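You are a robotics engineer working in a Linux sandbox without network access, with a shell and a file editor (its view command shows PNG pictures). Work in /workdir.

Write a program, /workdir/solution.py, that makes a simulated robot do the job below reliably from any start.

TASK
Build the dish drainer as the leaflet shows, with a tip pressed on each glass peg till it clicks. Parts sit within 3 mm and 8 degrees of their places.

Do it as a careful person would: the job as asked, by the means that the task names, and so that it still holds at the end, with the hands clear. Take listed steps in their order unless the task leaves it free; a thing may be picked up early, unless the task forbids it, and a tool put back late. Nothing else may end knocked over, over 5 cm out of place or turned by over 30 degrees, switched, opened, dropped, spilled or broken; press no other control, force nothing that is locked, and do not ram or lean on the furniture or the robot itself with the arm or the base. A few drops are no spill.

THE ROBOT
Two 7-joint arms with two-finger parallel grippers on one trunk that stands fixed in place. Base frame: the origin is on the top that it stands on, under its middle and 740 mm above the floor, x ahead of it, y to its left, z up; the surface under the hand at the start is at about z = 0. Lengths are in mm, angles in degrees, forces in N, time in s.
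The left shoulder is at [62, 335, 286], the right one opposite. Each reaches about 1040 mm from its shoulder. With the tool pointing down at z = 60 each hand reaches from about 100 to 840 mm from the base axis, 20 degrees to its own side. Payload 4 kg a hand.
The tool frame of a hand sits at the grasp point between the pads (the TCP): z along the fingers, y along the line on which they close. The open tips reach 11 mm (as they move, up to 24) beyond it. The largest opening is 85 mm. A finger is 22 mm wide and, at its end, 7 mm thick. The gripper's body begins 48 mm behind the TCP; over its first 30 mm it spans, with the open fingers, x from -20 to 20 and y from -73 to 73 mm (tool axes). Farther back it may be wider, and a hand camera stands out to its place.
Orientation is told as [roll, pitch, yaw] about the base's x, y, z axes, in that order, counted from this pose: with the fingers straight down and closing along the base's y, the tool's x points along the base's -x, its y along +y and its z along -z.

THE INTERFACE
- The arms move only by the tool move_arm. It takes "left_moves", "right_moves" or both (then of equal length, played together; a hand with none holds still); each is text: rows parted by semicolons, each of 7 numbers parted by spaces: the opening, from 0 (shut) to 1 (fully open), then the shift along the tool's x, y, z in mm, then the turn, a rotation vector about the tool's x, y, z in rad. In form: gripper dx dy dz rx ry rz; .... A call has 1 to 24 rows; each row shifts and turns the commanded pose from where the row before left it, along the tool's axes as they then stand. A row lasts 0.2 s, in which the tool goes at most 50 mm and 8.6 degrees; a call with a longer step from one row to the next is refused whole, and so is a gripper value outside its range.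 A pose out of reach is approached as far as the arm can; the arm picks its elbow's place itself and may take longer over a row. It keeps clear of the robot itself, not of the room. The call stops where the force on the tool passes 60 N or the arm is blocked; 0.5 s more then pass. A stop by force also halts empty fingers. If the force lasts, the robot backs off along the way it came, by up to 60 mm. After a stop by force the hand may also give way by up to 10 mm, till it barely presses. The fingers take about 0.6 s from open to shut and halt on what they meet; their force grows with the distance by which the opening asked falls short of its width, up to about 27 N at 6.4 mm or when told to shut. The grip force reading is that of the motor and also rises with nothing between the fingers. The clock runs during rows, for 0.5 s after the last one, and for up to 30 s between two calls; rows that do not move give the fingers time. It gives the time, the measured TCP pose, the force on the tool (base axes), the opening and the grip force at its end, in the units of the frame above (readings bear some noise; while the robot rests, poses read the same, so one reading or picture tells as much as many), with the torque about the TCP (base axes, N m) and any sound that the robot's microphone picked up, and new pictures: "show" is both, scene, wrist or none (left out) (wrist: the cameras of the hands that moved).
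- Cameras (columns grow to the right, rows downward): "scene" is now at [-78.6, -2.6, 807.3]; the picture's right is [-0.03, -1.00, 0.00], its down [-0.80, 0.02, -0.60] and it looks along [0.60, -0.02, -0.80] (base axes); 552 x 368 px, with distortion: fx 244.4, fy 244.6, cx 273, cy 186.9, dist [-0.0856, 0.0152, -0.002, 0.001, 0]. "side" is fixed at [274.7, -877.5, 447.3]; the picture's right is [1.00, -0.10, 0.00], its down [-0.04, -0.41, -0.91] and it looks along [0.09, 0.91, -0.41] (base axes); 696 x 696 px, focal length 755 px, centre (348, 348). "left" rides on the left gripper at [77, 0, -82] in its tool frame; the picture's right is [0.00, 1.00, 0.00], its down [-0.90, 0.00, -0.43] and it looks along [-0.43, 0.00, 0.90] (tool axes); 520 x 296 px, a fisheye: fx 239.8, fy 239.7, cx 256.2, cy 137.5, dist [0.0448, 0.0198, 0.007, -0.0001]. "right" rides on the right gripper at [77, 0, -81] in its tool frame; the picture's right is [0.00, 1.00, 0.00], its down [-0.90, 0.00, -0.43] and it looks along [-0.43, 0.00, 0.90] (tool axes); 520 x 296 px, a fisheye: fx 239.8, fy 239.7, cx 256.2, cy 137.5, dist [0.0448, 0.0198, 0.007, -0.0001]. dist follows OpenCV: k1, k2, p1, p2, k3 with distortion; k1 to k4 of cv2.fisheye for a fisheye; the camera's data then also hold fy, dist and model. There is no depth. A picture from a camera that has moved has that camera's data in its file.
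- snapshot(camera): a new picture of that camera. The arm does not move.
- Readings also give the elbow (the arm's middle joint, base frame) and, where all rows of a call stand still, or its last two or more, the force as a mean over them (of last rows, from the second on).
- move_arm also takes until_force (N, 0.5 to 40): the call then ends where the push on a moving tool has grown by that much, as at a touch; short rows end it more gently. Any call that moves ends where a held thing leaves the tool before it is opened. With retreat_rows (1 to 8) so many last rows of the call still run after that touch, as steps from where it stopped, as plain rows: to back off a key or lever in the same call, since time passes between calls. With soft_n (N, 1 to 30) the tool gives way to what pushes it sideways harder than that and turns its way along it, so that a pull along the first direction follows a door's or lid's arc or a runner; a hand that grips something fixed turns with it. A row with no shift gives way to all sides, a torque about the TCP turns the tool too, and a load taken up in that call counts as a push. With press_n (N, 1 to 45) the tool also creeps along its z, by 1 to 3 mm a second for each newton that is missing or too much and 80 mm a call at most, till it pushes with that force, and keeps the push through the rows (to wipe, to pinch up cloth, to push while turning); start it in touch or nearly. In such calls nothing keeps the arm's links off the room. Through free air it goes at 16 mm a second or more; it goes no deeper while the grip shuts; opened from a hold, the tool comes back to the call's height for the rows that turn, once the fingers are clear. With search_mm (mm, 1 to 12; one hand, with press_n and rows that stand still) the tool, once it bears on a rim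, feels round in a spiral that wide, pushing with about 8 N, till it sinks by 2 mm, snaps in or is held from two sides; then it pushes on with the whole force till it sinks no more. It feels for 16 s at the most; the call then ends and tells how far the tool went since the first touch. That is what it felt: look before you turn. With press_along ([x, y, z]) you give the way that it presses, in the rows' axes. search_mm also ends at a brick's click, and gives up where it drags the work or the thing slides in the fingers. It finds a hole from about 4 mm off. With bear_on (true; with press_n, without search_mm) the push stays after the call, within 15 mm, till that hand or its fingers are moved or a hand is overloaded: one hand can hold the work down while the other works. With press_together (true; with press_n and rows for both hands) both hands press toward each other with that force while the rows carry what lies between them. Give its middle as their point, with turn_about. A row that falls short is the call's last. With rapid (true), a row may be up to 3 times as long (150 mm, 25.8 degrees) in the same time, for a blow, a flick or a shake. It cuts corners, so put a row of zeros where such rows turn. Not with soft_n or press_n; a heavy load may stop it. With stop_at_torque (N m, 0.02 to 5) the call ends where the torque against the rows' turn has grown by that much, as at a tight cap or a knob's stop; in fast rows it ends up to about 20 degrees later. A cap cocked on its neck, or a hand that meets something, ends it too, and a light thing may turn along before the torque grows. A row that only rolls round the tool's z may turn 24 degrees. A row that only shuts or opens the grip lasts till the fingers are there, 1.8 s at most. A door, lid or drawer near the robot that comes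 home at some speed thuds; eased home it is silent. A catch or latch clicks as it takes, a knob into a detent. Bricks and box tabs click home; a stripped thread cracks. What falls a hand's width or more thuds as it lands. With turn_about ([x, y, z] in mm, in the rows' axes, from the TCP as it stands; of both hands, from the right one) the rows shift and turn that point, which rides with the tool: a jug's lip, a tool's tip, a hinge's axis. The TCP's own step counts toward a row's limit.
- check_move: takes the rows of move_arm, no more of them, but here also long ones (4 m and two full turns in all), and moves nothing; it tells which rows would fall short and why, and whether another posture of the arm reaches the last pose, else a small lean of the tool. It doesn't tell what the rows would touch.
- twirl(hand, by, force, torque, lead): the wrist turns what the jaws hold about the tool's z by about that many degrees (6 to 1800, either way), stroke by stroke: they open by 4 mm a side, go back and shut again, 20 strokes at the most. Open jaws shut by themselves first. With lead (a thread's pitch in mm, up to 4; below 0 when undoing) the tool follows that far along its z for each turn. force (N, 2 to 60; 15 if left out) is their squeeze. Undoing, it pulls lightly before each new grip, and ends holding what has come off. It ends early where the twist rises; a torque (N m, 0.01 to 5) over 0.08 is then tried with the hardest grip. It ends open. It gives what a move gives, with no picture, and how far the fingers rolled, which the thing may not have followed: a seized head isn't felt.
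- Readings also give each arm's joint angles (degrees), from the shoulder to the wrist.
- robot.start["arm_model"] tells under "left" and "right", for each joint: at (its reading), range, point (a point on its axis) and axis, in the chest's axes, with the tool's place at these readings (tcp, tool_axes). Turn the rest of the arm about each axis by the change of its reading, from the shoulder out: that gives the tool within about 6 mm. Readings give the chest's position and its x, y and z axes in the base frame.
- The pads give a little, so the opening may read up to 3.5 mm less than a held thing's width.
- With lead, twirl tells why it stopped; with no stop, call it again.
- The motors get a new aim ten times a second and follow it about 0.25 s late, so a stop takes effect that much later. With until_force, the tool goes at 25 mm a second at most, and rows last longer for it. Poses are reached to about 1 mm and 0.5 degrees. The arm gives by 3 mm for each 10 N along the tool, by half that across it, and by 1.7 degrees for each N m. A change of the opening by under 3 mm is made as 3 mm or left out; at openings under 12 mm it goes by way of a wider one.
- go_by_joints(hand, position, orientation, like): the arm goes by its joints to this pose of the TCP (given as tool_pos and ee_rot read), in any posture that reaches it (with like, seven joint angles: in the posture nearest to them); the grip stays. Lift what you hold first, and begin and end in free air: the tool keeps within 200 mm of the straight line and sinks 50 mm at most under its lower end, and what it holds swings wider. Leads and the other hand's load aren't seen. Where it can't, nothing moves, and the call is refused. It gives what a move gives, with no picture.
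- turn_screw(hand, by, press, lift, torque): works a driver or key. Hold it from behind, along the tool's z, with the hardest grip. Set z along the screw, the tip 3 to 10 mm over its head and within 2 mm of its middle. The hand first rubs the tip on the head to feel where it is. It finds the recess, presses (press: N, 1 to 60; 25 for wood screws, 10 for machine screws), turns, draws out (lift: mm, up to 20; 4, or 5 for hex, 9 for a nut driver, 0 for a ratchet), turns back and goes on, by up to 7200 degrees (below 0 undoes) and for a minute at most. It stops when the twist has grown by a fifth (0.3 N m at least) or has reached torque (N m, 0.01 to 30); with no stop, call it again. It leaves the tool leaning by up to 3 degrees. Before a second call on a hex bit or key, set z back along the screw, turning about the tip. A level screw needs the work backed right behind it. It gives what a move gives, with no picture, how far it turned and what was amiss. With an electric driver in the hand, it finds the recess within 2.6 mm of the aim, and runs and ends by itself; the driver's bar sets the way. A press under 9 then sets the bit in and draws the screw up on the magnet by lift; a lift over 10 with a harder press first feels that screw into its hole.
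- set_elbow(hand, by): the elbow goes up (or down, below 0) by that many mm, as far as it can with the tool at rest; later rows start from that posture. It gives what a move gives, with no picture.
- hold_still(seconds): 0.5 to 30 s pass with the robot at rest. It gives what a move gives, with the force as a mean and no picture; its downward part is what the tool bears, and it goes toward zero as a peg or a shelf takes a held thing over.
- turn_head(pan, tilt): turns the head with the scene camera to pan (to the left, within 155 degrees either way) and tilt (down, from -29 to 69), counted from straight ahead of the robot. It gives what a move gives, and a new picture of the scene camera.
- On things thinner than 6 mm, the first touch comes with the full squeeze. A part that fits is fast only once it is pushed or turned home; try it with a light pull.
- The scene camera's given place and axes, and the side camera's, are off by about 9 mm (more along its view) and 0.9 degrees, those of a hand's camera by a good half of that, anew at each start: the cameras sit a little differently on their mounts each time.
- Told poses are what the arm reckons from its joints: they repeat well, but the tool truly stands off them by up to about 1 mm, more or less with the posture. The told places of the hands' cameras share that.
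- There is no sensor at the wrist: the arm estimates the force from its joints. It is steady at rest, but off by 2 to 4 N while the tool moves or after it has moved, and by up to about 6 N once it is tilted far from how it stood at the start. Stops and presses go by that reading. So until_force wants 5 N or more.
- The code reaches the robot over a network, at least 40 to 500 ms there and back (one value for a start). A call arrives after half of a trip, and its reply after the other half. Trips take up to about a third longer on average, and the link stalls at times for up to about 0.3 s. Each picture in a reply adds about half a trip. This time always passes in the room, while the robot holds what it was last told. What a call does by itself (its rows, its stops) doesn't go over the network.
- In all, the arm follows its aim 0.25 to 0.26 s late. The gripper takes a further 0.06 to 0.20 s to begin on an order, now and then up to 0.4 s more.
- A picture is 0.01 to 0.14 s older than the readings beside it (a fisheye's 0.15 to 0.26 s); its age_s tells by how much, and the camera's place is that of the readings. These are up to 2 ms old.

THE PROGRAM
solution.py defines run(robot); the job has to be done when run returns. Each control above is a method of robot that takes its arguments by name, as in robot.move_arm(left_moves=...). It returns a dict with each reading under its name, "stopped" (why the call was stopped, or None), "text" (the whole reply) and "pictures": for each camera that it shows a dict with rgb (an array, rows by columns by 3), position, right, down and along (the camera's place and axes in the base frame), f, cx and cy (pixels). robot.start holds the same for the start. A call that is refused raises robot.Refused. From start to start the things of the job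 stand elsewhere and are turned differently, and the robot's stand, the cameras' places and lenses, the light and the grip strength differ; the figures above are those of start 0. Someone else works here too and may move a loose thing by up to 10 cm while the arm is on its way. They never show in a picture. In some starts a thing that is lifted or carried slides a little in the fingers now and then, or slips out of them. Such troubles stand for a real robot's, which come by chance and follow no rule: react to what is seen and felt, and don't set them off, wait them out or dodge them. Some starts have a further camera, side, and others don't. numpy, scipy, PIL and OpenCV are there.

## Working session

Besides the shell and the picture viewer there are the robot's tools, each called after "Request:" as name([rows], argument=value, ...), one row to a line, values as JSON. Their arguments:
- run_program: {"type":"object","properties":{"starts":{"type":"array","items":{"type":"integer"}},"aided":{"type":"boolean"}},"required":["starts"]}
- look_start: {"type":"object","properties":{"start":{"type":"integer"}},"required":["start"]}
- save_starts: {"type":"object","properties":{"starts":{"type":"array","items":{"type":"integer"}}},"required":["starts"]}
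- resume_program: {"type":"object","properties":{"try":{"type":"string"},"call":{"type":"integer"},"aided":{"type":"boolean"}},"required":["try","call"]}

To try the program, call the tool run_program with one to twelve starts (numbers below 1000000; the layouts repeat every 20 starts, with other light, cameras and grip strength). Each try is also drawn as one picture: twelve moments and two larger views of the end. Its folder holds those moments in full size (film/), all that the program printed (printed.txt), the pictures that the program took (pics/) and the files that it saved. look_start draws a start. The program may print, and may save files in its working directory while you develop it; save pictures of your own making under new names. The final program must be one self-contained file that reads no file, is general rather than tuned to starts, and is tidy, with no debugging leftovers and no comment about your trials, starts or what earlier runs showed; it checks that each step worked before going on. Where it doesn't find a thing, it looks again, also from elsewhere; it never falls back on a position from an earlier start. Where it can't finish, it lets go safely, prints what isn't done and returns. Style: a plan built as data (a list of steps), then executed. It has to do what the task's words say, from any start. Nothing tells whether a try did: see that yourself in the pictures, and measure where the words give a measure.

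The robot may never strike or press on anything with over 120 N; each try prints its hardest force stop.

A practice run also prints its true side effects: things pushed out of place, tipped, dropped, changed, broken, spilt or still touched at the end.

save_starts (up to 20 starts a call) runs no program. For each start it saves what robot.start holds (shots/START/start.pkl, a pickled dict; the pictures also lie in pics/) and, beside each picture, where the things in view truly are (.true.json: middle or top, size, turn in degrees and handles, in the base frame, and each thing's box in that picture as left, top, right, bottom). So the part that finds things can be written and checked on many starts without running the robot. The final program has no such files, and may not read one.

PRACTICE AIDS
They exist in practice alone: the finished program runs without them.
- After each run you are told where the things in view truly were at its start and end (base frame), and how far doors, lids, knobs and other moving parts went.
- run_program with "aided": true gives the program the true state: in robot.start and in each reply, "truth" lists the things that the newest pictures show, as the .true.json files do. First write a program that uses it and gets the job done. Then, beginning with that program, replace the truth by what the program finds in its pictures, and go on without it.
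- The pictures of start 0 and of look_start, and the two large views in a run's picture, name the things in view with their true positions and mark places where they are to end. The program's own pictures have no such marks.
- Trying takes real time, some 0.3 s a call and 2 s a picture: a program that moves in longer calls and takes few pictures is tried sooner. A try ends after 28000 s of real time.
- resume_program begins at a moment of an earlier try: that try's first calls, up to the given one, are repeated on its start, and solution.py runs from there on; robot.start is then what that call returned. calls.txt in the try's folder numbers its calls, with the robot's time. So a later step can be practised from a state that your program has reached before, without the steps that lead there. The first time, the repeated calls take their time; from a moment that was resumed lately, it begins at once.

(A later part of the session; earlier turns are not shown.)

```bash
cd /workdir; cat src/e_paths.py exp/e4.py; cat meas.py show.py tr.py
```

```text
# ---------------------------------------------------------------- choosing postures and travelling between them

Option = namedtuple("Option", "arm poses openings cost note")
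Reach = namedtuple("Reach", "arm poses joints cost note")
FINGER_ROOM, HAND_ROOM, ARM_ROOM, TRAVEL_ROOM = 0.8, 4.0, 15.0, 18.0
CLEAR_HEIGHT = 165.0


def raised(T, by):
    return shift(z=by) @ T


def as_solids(balls):
    return Model.of([ball(b[:3], (b[3],) * 3, UNKNOWN) for b in balls if b[3] > 8])


class Mover:
    """Finds poses that an arm can take without touching anything, and brings it there."""

    def __init__(self, rig, scene):
        self.rig, self.scene = rig, scene

    def hand_room(self, option, solids):
        """Spare room round the hand on its way through the option's poses; below zero where it would touch."""
        room = np.inf
        for opening in option.openings:
            fingers, rest = hand_balls(opening)
            balls = np.vstack([fingers + (0, 0, 0, FINGER_ROOM), rest + (0, 0, 0, HAND_ROOM)])
            first, last = option.poses[0], option.poses[-1]
            for share in (0, 0.15, 0.4, 1) if len(option.poses) > 1 else (0,):
                room = min(room, ball_gap(balls_at(first + share * (last - first), balls), solids))
                if room < 0:
                    return room
        return room

    def postures(self, options, solids):
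        """The best posture for each option (all of one arm), as reaches; None where there is none."""
        kin = options[0].arm.kin
        seeds = np.array([kin.seeds(option.poses[0]) for option in options])
        tries = seeds.shape[1]
        joints, good, strain, stages = seeds.reshape(-1, 7), True, 0, []
        for k in range(len(options[0].poses)):
            targets = np.repeat([option.poses[k] for option in options], tries, 0)
            joints, reached = kin.solve(targets, joints, *((0.0, 8) if k else (0.5, 26)))
            good, strain = good & reached, np.maximum(strain, kin.strain(joints)[0])
            stages.append(joints)
        stages, strain = np.stack(stages, 1), np.where(good, strain, np.inf)
        result = []
        for n, option in enumerate(options):
            ranked = [i for i in n * tries + np.argsort(strain[n * tries:(n + 1) * tries]) if good[i]]
            clear = next((i for i in ranked if all(
                ball_gap(kin.link_balls(points), solids) > ARM_ROOM for points in kin.forward(stages[i])[0])), None)
            result.append(None if clear is None else
                          Reach(option.arm, option.poses, stages[clear], option.cost + strain[clear], option.note))
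        return result

    def best(self, options, without=(), enough=6):
        """The cheapest option that the hand and the arm have room for, or None."""
        solids, best, batch = self.scene.obstacles(without), None, []
        around = {arm: self.scene.obstacles(without, apart_from=arm) for arm in self.rig.arms}
        options = sorted(options, key=lambda option: option.cost)
        for n, option in enumerate(options):
            hopeless = best is not None and option.cost > best.cost - 0.15
            room = -1 if hopeless else self.hand_room(option, solids)
            if room >= 0:
                batch.append(option._replace(cost=option.cost + 0.6 / (1 + room)))
            if len(batch) >= enough or hopeless or n == len(options) - 1:
                for arm in {option.arm for option in batch}:
                    for reach in self.postures([option for option in batch if option.arm is arm], around[arm]):
                        if reach and (best is None or reach.cost < best.cost):
                            best = reach
                batch, enough = [], enough + 4
            if hopeless:
                break
        return best

    def carried(self, arm):
        """The hand and its load as balls in the tool's frame."""
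        balls = list(hand_balls(arm.opening))
        if arm.load:
            balls.append(balls_at(arm.load.grip.T, arm.load.kind.skin))
        return np.vstack(balls)

    def swing_is_clear(self, arm, start, end, room):
        count = int(np.degrees(abs(end - start).max()) / 5) + 4
        points, _, tools = arm.kin.forward(np.linspace(start, end, count))
        other = as_solids(self.rig.other(arm).balls())
        solids = Model.joined([self.scene.obstacles(), other])
        around = Model.joined([self.scene.obstacles(apart_from=arm), other])
        hand = self.carried(arm)
        return all(ball_gap(balls_at(tool, hand), solids) > room and ball_gap(arm.kin.link_balls(p), around) > 5
                   for p, tool in zip(points, tools))

    def heights(self, arm, T, joints):
        """This pose and higher ones, each with its posture."""
        balls = balls_at(T, self.carried(arm))
        lowest = (balls[:, 2] - balls[:, 3]).min()
        result = [(T, joints)]
        for level in (CLEAR_HEIGHT - 70, CLEAR_HEIGHT, CLEAR_HEIGHT + 70):
            if level > lowest + 15:
                higher = raised(T, level - lowest)
                found, reached = arm.kin.solve(higher[None], result[-1][1][None], rounds=10)
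                if not reached[0] or ball_gap(balls_at(higher, hand_balls(arm.opening)[1]), self.scene.obstacles()) < 0:
                    break
                result.append((higher, found[0]))
        return result

    def route(self, arm, T, joints):
        """A pose to rise to, postures to swing through, and the pose to come down from."""
        ends = sorted(itertools.product(self.heights(arm, arm.T, arm.joints), self.heights(arm, T, joints)),
                      key=lambda pair: pair[0][0][2, 3] + pair[1][0][2, 3])
        for room in (TRAVEL_ROOM, TRAVEL_ROOM / 3):
            for (up, start), (down, end) in ends:
                if self.swing_is_clear(arm, start, end, room):
                    return up, [start, end], down
            for (up, start), (down, end) in (ends[-1], ends[0]):
                for share in (0.5, 0.2, 0.8):
                    via = start + share * (end - start)
                    via[1:6] = np.radians([5, np.degrees(via[2]) / 2, 85, 0, 80])
                    if self.swing_is_clear(arm, start, via, room) and self.swing_is_clear(arm, via, end, room):
                        return up, [start, via, end], down
        raise Setback(f"the {arm.name} arm has no free way to its goal")

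    def stages(self, arm, start, end):
        """Cuts a joint move into pieces that each keep near to a straight line."""
        places = arm.kin.forward(np.linspace(start, end, 9))[2][:, :3, 3]
        astray = np.linalg.norm(places - np.linspace(places[0], places[-1], 9), axis=1).max()
        if astray < 130 and places[:, 2].min() > min(places[0, 2], places[-1, 2]) - 30:
            return [end]
        return self.stages(arm, start, (start + end) / 2) + self.stages(arm, (start + end) / 2, end)

    def travel(self, arm, T, joints, parking=False):
        """Brings the tool to a pose in free air, in the given posture."""
        if not parking:
            self.park(self.rig.other(arm))
        up, postures, down = self.route(arm, T, joints)
        if up[2, 3] > arm.T[2, 3] + 1:
            self.expect(arm, arm.glide(up))
        steps = [q for a, b in zip(postures, postures[1:]) for q in self.stages(arm, a, b)]
        for q in steps[:-1]:
            self.expect(arm, arm.swing(q, arm.kin.forward(q[None])[2][0]))
        self.expect(arm, arm.swing(steps[-1], down))
        if down is not T:
            self.expect(arm, arm.glide(T))
        if gap_between(arm.T, T)[0] > 6:
            raise Setback(f"the {arm.name} arm fell short of its goal")

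    def expect(self, arm, stopped):
        """Checks a move through free air."""
        if arm.load and arm.opening < arm.load.width / 2:
            raise Slipped
        if stopped:
            raise Setback(f"the {arm.name} arm was stopped: {stopped}")

    def park(self, arm):
        """Raises the arm out of the other one's way."""
        joints = np.radians([10 * arm.kin.sense * np.sign(arm.kin.foot[1]), -18, 0, 72, 0, 58, 0])
        if abs(arm.joints - joints).max() > 0.3:
            self.travel(arm, arm.kin.forward(joints[None])[2][0], joints, parking=True)
import pickle,time
class Scene:
    def __init__(s,rig,kit): s.rig=rig; s.kit=kit
    def obstacles(s,without=(),apart_from=None):
        blk=Model.of([box((-120,120),(-420,-170),(0,112),UNKNOWN),box((-120,120),(190,420),(0,112),UNKNOWN)])
        return Model.joined([KIT.at(s.kit),ROOM.at(s.kit),blk.at(s.kit),TRUNK]+[a.kin.column() for a in s.rig.arms if a is not apart_from])
def run(robot):
    pegs=[t['centre'] for t in robot.start['truth'] if t['name']=='glass peg']
    hoops=[t['centre'] for t in robot.start['truth'] if t['name']=='plate hoop']
    kit=shift(pegs[0][0]-77.5,max(p[1] for p in pegs)+200)
    rig=Rig(robot); sc=Scene(rig,kit); mv=Mover(rig,sc); out=[]
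    def aim(t,d,yaw,pitch):
        R=turn(Z,yaw)@turn(Y,pitch)@HAND_DOWN
        return pose(t-R[:3,:3]@(np.array([77,0,-81.5])+d*np.array([-.43,0,.9])),R[:3,:3])
    def keep(v,tag):
        out.append(dict(tag=tag,cam=v.arm.name,pic=rig.reading['pictures'].get(v.arm.name),rgb=v.rgb,told=v.chain[0].expected,opening=v.opening,mount=v.arm.mount.expected,poses={a.name:(a.T,a.opening,a.joints) for a in rig.arms}))
    def visit(arm,T):
        t=time.time(); r=mv.best([Option(arm,[T],[85],0,None)]); t1=time.time()
        if not r: print('no reach',T[:3,3]); return False
        mv.travel(arm,T,r.joints[0]); print(arm.name,rig.reading['time'],np.degrees(r.joints[0]).round(),arm.read('joint angles'),round(t1-t,2),round(time.time()-t1,2)); return True
    for arm in rig.arms:
        for d,yaw,pitch in((270,180,15),(260,90,5),(260,-90,5),(250,180,-15),(250,180,35),(250,135,25),(250,-135,25),(260,30,20)):
            if visit(arm,aim(carry(kit,(0,0,25)),d,yaw,pitch)): keep(arm.look(),'cal')
        if visit(arm,aim(carry(kit,(30,0,25)),230,180,10)):
            for w in(60,36,24,16,12,0,85):
                arm.grip(w); keep(arm.look(),'w')
    rig.head_view(0,62); out.append(dict(tag='head',cam='scene',pic=rig.reading['pictures']['scene'],rgb=rig.reading['pictures']['scene']['rgb']))
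    L,R=rig.arms
    for yaw in(-90,180):
        T=pose(carry(kit,(-30,-100,130)))@turn(Z,yaw)@HAND_DOWN
        mv.park(L); visit(R,T)
        TL=pose(carry(kit,(-30,100,230)))@turn(Z,-90)@turn(Y,-50)@HAND_DOWN
        r=mv.best([Option(L,[TL],[85],0,None)]); mv.travel(L,TL,r.joints[0],parking=True)
        for w in(18,85):
            R.grip(w); keep(L.look(),'hand')
    pickle.dump(out,open('shots.pkl','wb')); pickle.dump(kit,open('kit.pkl','wb'))
import pickle,sys
for f in('a_geometry','c_vision'): exec(open(f'src/{f}.py').read())
CREAM=(222,220,208);MAT=(116,119,131);SLATE=(72,72,78);TEAL=(42,138,134);BAMBOO=(205,155,80);WOOD=(196,160,110);HOLE=(45,38,30);SHADOW=(95,94,86);BLACK=(32,31,30);PAD=(100,100,102);STEEL=(150,145,140);UNK=(np.nan,)*3
DOWN=pose(axes=np.diag([-1.,1,-1]))
def toolpose(p):
    return pose(*p[p['cam']+'_pose'])
def campose(p):
    U,_,V=np.linalg.svd(np.array([p['right'],p['down'],p['along']]).T); return pose(p['position'],U@V)
P0=dict(tx=108,ty=156,tz=27.5,tw=3.5,fz=20,sx=78,sy=0,sp=64,sz=41.4,sr=10.7,sh=6.1,px0=-79.7,px1=20.3,py0=-54,py1=138,pz=34.5,pr=3.6,gx=-29.8,gy=-112,ghx=48.8,ghy=31.8,gz=33.7,gw=3.1,bx0=-172,bx1=116,by0=-416,by1=416,
 cx=77,cy=-200,cp=47,cz=28.3,cr=12.6,rx0=-20.5,rx1=79,ry0=194,ry1=401,rw=9,rz=31,dx=-27.7,dy=-344.6,dl=25.5,dw0=2.4,dw1=12,dz=30.3)
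def kit(p):
    globals().update(p)
    tray=[box((-tx,tx),(-ty,ty),(11,fz),CREAM)]+fence(0,0,tx,ty,tw,(fz,tz),CREAM)+fence(gx,gy,ghx,ghy,gw,(fz,gz),CREAM)
    for k in range(-2,3): tray+=[post(sx,sy+k*sp,(fz,sz),sr,CREAM),mouth((sx,sy+k*sp,sz),Z,sh,SHADOW)]
    for x in(px0,px1):
        for y in(py0,py1): tray.append(post(x,y,(fz,pz),pr,CREAM))
    st=[box((bx0,bx1),(by0,by1),(0,10),WOOD),box((bx0+1,bx1-1),(by0+1,by1-1),(10,11),MAT)]
    st+=[post(cx,cy-k*cp,(11,cz),cr,SLATE) for k in range(5)]
    st+=[box((x-rw,x+rw),(ry0,ry1),(11,rz),SLATE) for x in(rx0,rx1)]
    st+=[box((dx+s*dw0,dx+s*dw1),(dy-dl,dy+dl),(11,dz),SLATE) for s in(-1,1)]
    return Model.of(tray+st)
F0=dict(tipz=11.,fx=11.,fy=42.6,ft=7.,fl=37.,fo=0.)
def fingers(p):
    globals().update(p)
    return Model.of([box((fo-fx,fo+fx),(s*fy,s*(fy+ft)),(tipz-fl,tipz),BLACK) for s in(-1,1)])
def links():
    return Model.of([box((-20,20),(s*36,s*75),(-60,-16),UNK) for s in(-1,1)]+[box((-38,38),(-60,60),(-140,-52),UNK)]+[box((-12,12),(s*48,s*58),(-20,-5),UNK) for s in(-1,1)])
def draw(groups,s=2):
    v=groups[0].view; im=cv2.resize(v.rgb[:,:,::-1],None,fx=s,fy=s,interpolation=cv2.INTER_CUBIC)
    for e in groups:
        for p,ok in zip(v.pixels(e.points()),e.confirmed()):
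            x,y=((p+.5)*s-.5).round().astype(int); im[y:y+2,x:x+2]=(0,255,0) if ok else (0,0,255)
    return np.ascontiguousarray(im[::-1,::-1])
def shape_fit(sights_fn,params,names,free,reaches,spacing=3.0):
    """sights_fn(params)->sights with fresh models; joint fit of frames and shape numbers"""
    for reach in reaches:
        S=sights_fn(params); J=[];E=[];W=[];G=[]
        pert=[sights_fn({**params,n:params[n]+1e-3}) for n in names]
        for si,s in enumerate(S):
            scene=placed(s.bodies+s.others)
            for bi,b in enumerate(s.bodies):
                e=Edges(s.view,b,scene,spacing); G.append(e)
                if not len(e.local): continue
                e.search(reach); T=chained(b.chain); eye=s.view.T[:3,3]; sp_=spacing/s.view.focal[0]
                allp=b.model.at(T).outline(eye,sp_)[0]
                from scipy.spatial import cKDTree
                idx=cKDTree(allp).query(e.points())[1]; px=s.view.pixels(e.points()); cols=[]
                for q in pert:
                    m=q[si].bodies[bi].model; ch=np.nonzero((abs(m.centre-b.model.centre)+abs(m.half-b.model.half)).sum(1)>0)[0]
                    if not len(ch): cols.append(np.zeros(len(px))); continue
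                    a0=b.model.only(ch).at(T).outline(eye,sp_)[0]; a1=m.only(ch).at(T).outline(eye,sp_)[0]
                    if len(a0)!=len(a1): cols.append(np.zeros(len(px))); continue
                    dd,ii=cKDTree(a0).query(e.points()); pp=e.points()+np.where(dd[:,None]<1e-6,(a1-a0)[ii],0)
                    cols.append(((s.view.pixels(pp)-px)*e.normals).sum(1)/1e-3)
                J.append(np.hstack([e.slopes(free),np.array(cols).T.reshape(len(px),-1)]));E.append(e.errors());W.append(e.weight)
        J=np.vstack(J);E=np.concatenate(E);W=np.concatenate(W)/.49
        prec=np.r_[np.concatenate([1/f.spread**2 for f in free]),np.ones(len(names))/9]
        stray=np.r_[np.concatenate([twist_of(inverse(f.expected)@f.T) for f in free]),np.zeros(len(names))]
        st=np.zeros(len(prec))
        for sc in np.geomspace(reach/2,max(.45,reach/6),6):
            t=W/(1+((E+J@st)/sc)**2); st=-np.linalg.solve(J.T@(J*t[:,None])+np.diag(prec),J.T@(t*E)+prec*stray)
        for f,tw_ in zip(free,st[:6*len(free)].reshape(-1,6)): f.T=f.T@from_twist(tw_)
        for n,d in zip(names,st[6*len(free):]): params[n]+=d
        print(reach,'agree',round(agreement(G),3),'med',np.median(abs(E[W>.3])).round(3),flush=True)
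    print(" ".join(f"{n}={params[n]:.2f}" for n in names))
    return G
def six(T): v=twist_of(T); return np.r_[v[:3],np.degrees(v[3:])].round(2)
TABLE=Body(Model.of([box((-300,900),(-900,900),(-20,0),WOOD)]),[])
import sys,pickle,cv2,numpy as np
# show.py run idx-list cols scale
S=pickle.load(open(sys.argv[1]+'/shots.pkl','rb'))
idx=eval(sys.argv[2]); cols=int(sys.argv[3]); sc=float(sys.argv[4])
ims=[]
for i in idx:
    im=S[i]['rgb'][:,:,::-1]
    if S[i]['cam'] in('left','right') and len(sys.argv)<6: im=im[::-1,::-1]
    im=cv2.resize(np.ascontiguousarray(im),None,fx=sc,fy=sc,interpolation=cv2.INTER_CUBIC)
    cv2.putText(im,f"{i} {S[i].get('tag','')}",(5,18),0,0.6,(0,0,255),2); ims.append(im)
H=max(i.shape[0] for i in ims);W=max(i.shape[1] for i in ims)
ims=[np.pad(i,((0,H-i.shape[0]),(0,W-i.shape[1]),(0,0))) for i in ims]
while len(ims)%cols: ims.append(ims[0]*0)
cv2.imwrite('v/m.png',np.vstack([np.hstack(ims[i:i+cols]) for i in range(0,len(ims),cols)]))
import json,glob
for s in range(20):
    T={}
    for f in glob.glob(f'shots/{s}/pics/*.true.json'):
        for t in json.load(open(f))['things']:
            T[(t['name'],tuple(t['centre']))]=t
    out=[]
    h=sorted([t for t in T.values() if t['name']=='plate hoop'],key=lambda t:t['centre'][1])
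    p=sorted([t for t in T.values() if t['name']=='glass peg'],key=lambda t:t['centre'][1])
    f=lambda t:f"{t['name'].split()[-1]}{[int(x) for x in t['centre']]}y{t['yaw']:.0f}t{t['tilt']}"
    print(s,len(h),f(h[0]),len(p),f(p[-1]),' '.join(f(t) for t in T.values() if t['name'] not in('plate hoop','glass peg')))
```

Request:
run_program(starts=[0,10], aided=true)

```text
start 0: the program ran to its end; ended at 239 s after 80 calls; force stops 0; side effects: none; picture: runs/006_start0/film.png
truly, at the start (base frame, mm): bamboo rail middle [180.0, 143.0, 11.0], turned 85.0 degrees; bamboo rail middle [292.0, 308.0, 22.0], turned -90.0 degrees; plate hoop middle [415.0, 392.0, 60.0], turned -90.0 degrees; plate hoop middle [415.0, 358.0, 60.0], turned -90.0 degrees; plate hoop middle [415.0, 324.0, 60.0], turned -90.0 degrees; plate hoop middle [415.0, 290.0, 60.0], turned -90.0 degrees; plate hoop middle [415.0, 256.0, 60.0], turned -90.0 degrees; plate hoop middle [415.0, 222.0, 60.0], turned -90.0 degrees; glass peg middle [463.0, -190.0, 60.0], turned -90.0 degrees; glass peg middle [463.0, -237.0, 60.0], turned -90.0 degrees; glass peg middle [463.0, -284.0, 60.0], turned -90.0 degrees; glass peg middle [463.0, -331.0, 60.0], turned -90.0 degrees; glass peg middle [463.0, -378.0, 60.0], turned -90.0 degrees; cutlery pot middle [372.0, -249.0, 50.0], turned -94.0 degrees; pot divider middle [358.0, -335.0, 58.0], turned -90.0 degrees; peg tip middle [239.0, -427.0, 8.0], turned 2.0 degrees
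truly, at the end (base frame, mm): bamboo rail middle [180.0, 143.0, 11.0], turned 85.0 degrees; bamboo rail middle [292.0, 308.0, 22.0], turned -90.0 degrees; plate hoop middle [415.0, 392.0, 60.0], turned -90.0 degrees; plate hoop middle [415.0, 358.0, 60.0], turned -90.0 degrees; plate hoop middle [415.0, 324.0, 60.0], turned -90.0 degrees; plate hoop middle [415.0, 290.0, 60.0], turned -90.0 degrees; plate hoop middle [415.0, 256.0, 60.0], turned -90.0 degrees; plate hoop middle [415.0, 222.0, 60.0], turned -90.0 degrees; glass peg middle [463.0, -190.0, 60.0], turned -90.0 degrees; glass peg middle [463.0, -237.0, 60.0], turned -90.0 degrees; glass peg middle [463.0, -284.0, 60.0], turned -90.0 degrees; glass peg middle [463.0, -331.0, 60.0], turned -90.0 degrees; glass peg middle [463.0, -378.0, 60.0], turned -90.0 degrees; cutlery pot middle [372.0, -249.0, 50.0], turned -94.0 degrees; pot divider middle [358.0, -335.0, 58.0], turned -90.0 degrees; peg tip middle [239.0, -427.0, 8.0], turned 2.0 degrees
left 19.3 [ 55.  21.   4. 106.  15.  45. -62.] [56.5, 20.8, 4.8, 106.2, 14.5, 44.7, -61.7] 0.03 31.56
left 27.0 [43. 27. -2. 96. -3. 53. 48.] [41.3, 27.1, -3.7, 96.2, -2.4, 53.4, 46.6] 0.03 5.68
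left 37.9 [  56.   28.   16.   95.   -4.   61. -129.] [56.5, 27.8, 17.1, 95.9, -4.8, 60.4, -128.4] 0.02 8.56
left 44.9 [ 34.  43.  -1.  73.  -8.  77. -31.] [33.0, 43.3, -2.0, 72.7, -7.1, 76.6, -32.1] 0.02 5.74
left 51.5 [  83.   22.   11.  124.   56.   36. -120.] [83.0, 22.2, 11.5, 124.6, 56.0, 35.7, -119.9] 0.02 4.68
left 59.5 [ 41.  14.  -3. 128.   2.  13.  -1.] [41.4, 13.6, -3.5, 128.0, 3.5, 13.5, -3.0] 0.01 5.74
left 67.5 [  72.   34.   12.   94.   20.   62. -117.] [72.9, 33.7, 13.7, 93.5, 18.5, 62.1, -115.9] 0.02 5.63
left 81.5 [ 22.  35. -13.  87. -11.  68. 121.] [20.6, 35.4, -16.1, 86.9, -9.4, 67.8, 119.6] 0.02 10.57
left 92.3 [ 49.  28.   4. 102.   8.  44. -51.] [49.8, 27.9, 4.7, 101.7, 7.1, 43.7, -50.6] 0.03 10.47
right 120.7 [ 57.  23.   4. 103.  15.  46. -63.] [56.1, 22.7, 2.1, 103.2, 16.0, 46.3, -64.5] 0.03 11.17
right 126.2 [  58.   30.   17.   93.   -5.   62. -130.] [58.7, 29.9, 18.4, 92.4, -5.9, 62.6, -129.3] 0.02 4.02
right 137.1 [44. 29. -2. 94. -3. 54. 46.] [43.2, 28.7, -3.6, 93.4, -2.0, 54.4, 44.5] 0.02 8.54
right 143.2 [ 35.  45.  -1.  70.  -8.  78. -33.] [35.1, 44.7, -0.8, 69.8, -8.4, 77.9, -33.3] 0.02 5.21
right 149.6 [  84.   24.   12.  121.   53.   37. -117.] [84.5, 24.0, 12.7, 120.8, 51.7, 37.0, -116.1] 0.03 5.01
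right 153.4 [  73.   36.   12.   90.   19.   64. -117.] [72.7, 35.4, 11.8, 90.1, 19.2, 63.9, -117.4] 0.02 2.85
right 161.1 [ 46.  15.  -1. 126.   4.  14.  -6.] [45.8, 15.0, -1.1, 125.7, 4.4, 14.5, -6.1] 0.03 6.56
right 171.3 [ 30.  48. -27.  65.  12.  90. 155.] [29.7, 48.4, -28.3, 65.0, 13.3, 89.6, 154.5] 0.02 9.13
right 183.9 [ 51.  29.   4.  99.   8.  45. -53.] [51.6, 29.5, 5.1, 98.7, 6.6, 45.4, -51.5] 0.02 11.68
right 209.4 [ 37.  24.  -2. 114.   1.  42.  50.] [35.8, 23.6, -3.9, 113.9, 2.2, 42.3, 49.0] 0.02 6.33
right 229.5 [ 40.  24.   1. 114.  -1.  42. -38.] [39.4, 23.6, 0.9, 114.0, -0.7, 42.4, -38.1] 0.03 6.19

start 10: the program ran to its end; ended at 250 s after 80 calls; force stops 0; side effects: none; picture: runs/006_start10/film.png
truly, at the start (base frame, mm): bamboo rail middle [156.0, 170.0, 18.0], turned -149.0 degrees; bamboo rail middle [292.0, 158.0, 22.0], turned -90.0 degrees; plate hoop middle [415.0, 242.0, 60.0], turned -90.0 degrees; plate hoop middle [415.0, 208.0, 60.0], turned -90.0 degrees; plate hoop middle [415.0, 174.0, 60.0], turned -90.0 degrees; plate hoop middle [415.0, 140.0, 60.0], turned -90.0 degrees; plate hoop middle [415.0, 106.0, 60.0], turned -90.0 degrees; plate hoop middle [415.0, 72.0, 60.0], turned -90.0 degrees; glass peg middle [463.0, -340.0, 60.0], turned -90.0 degrees; glass peg middle [463.0, -387.0, 60.0], turned -90.0 degrees; glass peg middle [463.0, -434.0, 60.0], turned -90.0 degrees; glass peg middle [463.0, -481.0, 60.0], turned -90.0 degrees; glass peg middle [463.0, -528.0, 60.0], turned -90.0 degrees; cutlery pot middle [312.0, -362.0, 50.0], turned 179.0 degrees; pot divider middle [358.0, -485.0, 58.0], turned -90.0 degrees; peg tip middle [229.0, -89.0, 21.0], turned 129.0 degrees
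truly, at the end (base frame, mm): bamboo rail middle [156.0, 170.0, 18.0], turned -149.0 degrees; bamboo rail middle [292.0, 158.0, 22.0], turned -90.0 degrees; plate hoop middle [415.0, 242.0, 60.0], turned -90.0 degrees; plate hoop middle [415.0, 208.0, 60.0], turned -90.0 degrees; plate hoop middle [415.0, 174.0, 60.0], turned -90.0 degrees; plate hoop middle [415.0, 140.0, 60.0], turned -90.0 degrees; plate hoop middle [415.0, 106.0, 60.0], turned -90.0 degrees; plate hoop middle [415.0, 72.0, 60.0], turned -90.0 degrees; glass peg middle [463.0, -340.0, 60.0], turned -90.0 degrees; glass peg middle [463.0, -387.0, 60.0], turned -90.0 degrees; glass peg middle [463.0, -434.0, 60.0], turned -90.0 degrees; glass peg middle [463.0, -481.0, 60.0], turned -90.0 degrees; glass peg middle [463.0, -528.0, 60.0], turned -90.0 degrees; cutlery pot middle [312.0, -362.0, 50.0], turned 179.0 degrees; pot divider middle [358.0, -485.0, 58.0], turned -90.0 degrees; peg tip middle [229.0, -89.0, 21.0], turned 129.0 degrees
left 19.6 [ 65.  36.   4.  80.  13.  58. -68.] [66.3, 35.6, 5.9, 80.4, 11.9, 57.5, -67.5] 0.03 32.64
left 27.3 [54. 41. -1. 71. -2. 64. 36.] [53.3, 41.2, -2.9, 70.2, -1.0, 64.8, 34.8] 0.03 5.86
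left 38.4 [  66.   43.   22.   69.  -12.   74. -136.] [66.7, 42.9, 22.3, 69.0, -12.1, 74.6, -135.9] 0.01 8.64
left 45.5 [ 44.  58.  -3.  42.  -8.  91. -45.] [43.4, 58.3, -3.9, 41.6, -7.5, 90.9, -45.4] 0.02 4.46
left 51.1 [  86.   36.   11.   97.   39.   47. -105.] [86.6, 36.1, 11.9, 96.7, 38.5, 46.6, -104.3] 0.02 3.36
left 57.7 [ 62.  26.   4. 108.  10.  23. -22.] [61.6, 25.8, 3.4, 107.6, 11.2, 22.9, -23.1] 0.03 5.15
left 64.9 [  75.   51.   12.   59.   14.   81. -115.] [76.1, 50.7, 13.4, 59.3, 13.0, 80.4, -114.8] 0.03 4.75
left 78.6 [ 39.  46.  -9.  65. -13.  75. 109.] [38.5, 46.1, -9.5, 64.6, -12.9, 75.2, 108.2] 0.01 10.65
left 89.6 [ 59.  41.   3.  76.   7.  57. -60.] [59.3, 41.6, 3.9, 75.5, 6.7, 57.7, -59.7] 0.02 11.42
right 119.1 [ 39.  10.   1. 122.  15.  37. -49.] [36.8, 10.0, -1.6, 122.0, 16.1, 37.2, -50.2] 0.02 9.15
right 125.2 [  38.   19.    9.  110.    2.   54. -120.] [39.8, 18.3, 11.7, 110.7, 0.9, 53.4, -119.4] 0.02 4.68
right 137.0 [ 28.  18.  -2. 111.  -5.  49.  63.] [27.2, 18.0, -2.6, 111.1, -4.9, 48.4, 63.4] 0.02 10.28
right 143.7 [ 21.  36.  -1.  87.  -6.  71. -19.] [22.2, 35.6, 0.6, 87.8, -6.1, 70.5, -18.9] 0.02 5.77
no reach [ 328.17591873 -140.          160.04239966]
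right 151.1 [  63.   22.   10.  115.   27.   51. -117.] [63.8, 21.7, 11.1, 115.1, 27.0, 50.8, -117.0] 0.03 6.07
right 162.5 [  7.   6. -14. 139. -36.  15.  58.] [1.8, 6.4, -18.7, 138.7, -34.7, 14.8, 57.4] 0.02 10.25
right 170.2 [ 10.  39. -34.  87.  17.  81. 163.] [9.5, 38.9, -34.9, 86.7, 17.4, 81.1, 162.1] 0.02 6.38
right 182.8 [ 33.  19.   2. 117.   8.  36. -38.] [33.2, 19.2, 1.7, 116.8, 7.9, 35.9, -37.7] 0.01 11.68
right 212.1 [ 13.  16.  -4. 126.   2.  37.  71.] [13.5, 16.7, -3.9, 126.0, 2.0, 37.6, 71.1] 0.02 8.06
right 236.7 [ 15.  16.  -2. 126.   1.  37. -18.] [15.1, 16.5, -1.7, 126.3, 0.6, 37.2, -17.3] 0.02 6.75
```

View /workdir/start0/pics/000_scene.png

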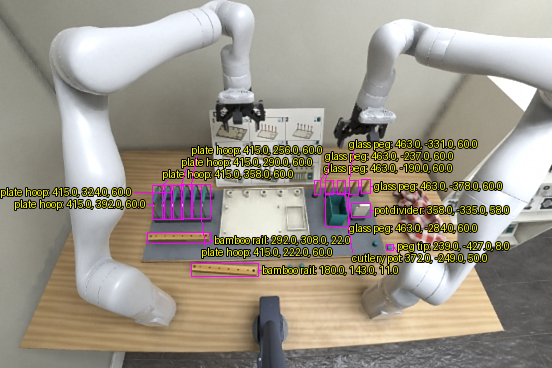

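```bash
cd /workdir; python3 -c "
import pickle
S=pickle.load(open('runs/006_start0/shots.pkl','rb'))
for i,s in enumerate(S): print(i,s['tag'],s['cam'],s.get('opening'),s['pic'] is not None and s['pic'].get('age_s'))
"; python3 show.py runs/006_start0 "[0,1,2,3,4,5,6,7,9,11,13,31,32,33,34]" 3 1.0; cat runs/006_start0/calls.txt | cut -c1-200 | head -30
```

```text
0 cal left 85.3 0.205
1 cal left 85.3 0.207
2 cal left 85.3 0.198
3 cal left 85.3 0.214
4 cal left 85.3 0.212
5 cal left 85.3 0.22
6 cal left 85.3 0.197
7 cal left 85.3 0.198
8 w left 60.5 0.222
9 w left 36.3 0.195
10 w left 24.4 0.203
11 w left 16.4 0.2
12 w left 12.4 0.211
13 w left 0.0 0.209
14 w left 85.3 0.192
15 cal right 85.3 0.171
16 cal right 85.3 0.195
17 cal right 85.3 0.203
18 cal right 85.3 0.185
19 cal right 85.3 0.17
20 cal right 85.3 0.174
21 cal right 85.3 0.202
22 cal right 85.3 0.198
23 w right 60.1 0.188
24 w right 35.9 0.196
25 w right 23.9 0.18
26 w right 16.0 0.187
27 w right 12.0 0.175
28 w right 0.0 0.196
29 w right 85.3 0.188
30 head scene None 0.023
31 hand left 85.3 0.212
32 hand left 85.3 0.208
33 hand left 85.3 0.203
34 hand left 85.3 0.219
1 8.1 s go_by_joints
2 19.3 s go_by_joints
3 20.4 s move_arm
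4 27.0 s go_by_joints
5 28.1 s move_arm
6 37.9 s go_by_joints
7 39.0 s move_arm
8 44.9 s go_by_joints
9 46.0 s move_arm
10 51.5 s go_by_joints
11 52.6 s move_arm
12 59.5 s go_by_joints
13 60.6 s move_arm
14 67.5 s go_by_joints
15 68.6 s move_arm
16 81.5 s go_by_joints
17 82.6 s move_arm
18 92.3 s go_by_joints
19 93.8 s move_arm
20 94.9 s move_arm
21 96.5 s move_arm
22 97.6 s move_arm
23 98.9 s move_arm
24 100.0 s move_arm
25 101.4 s move_arm
26 102.5 s move_arm
27 103.9 s move_arm
28 105.0 s move_arm
29 106.4 s move_arm
30 107.4 s move_arm
```

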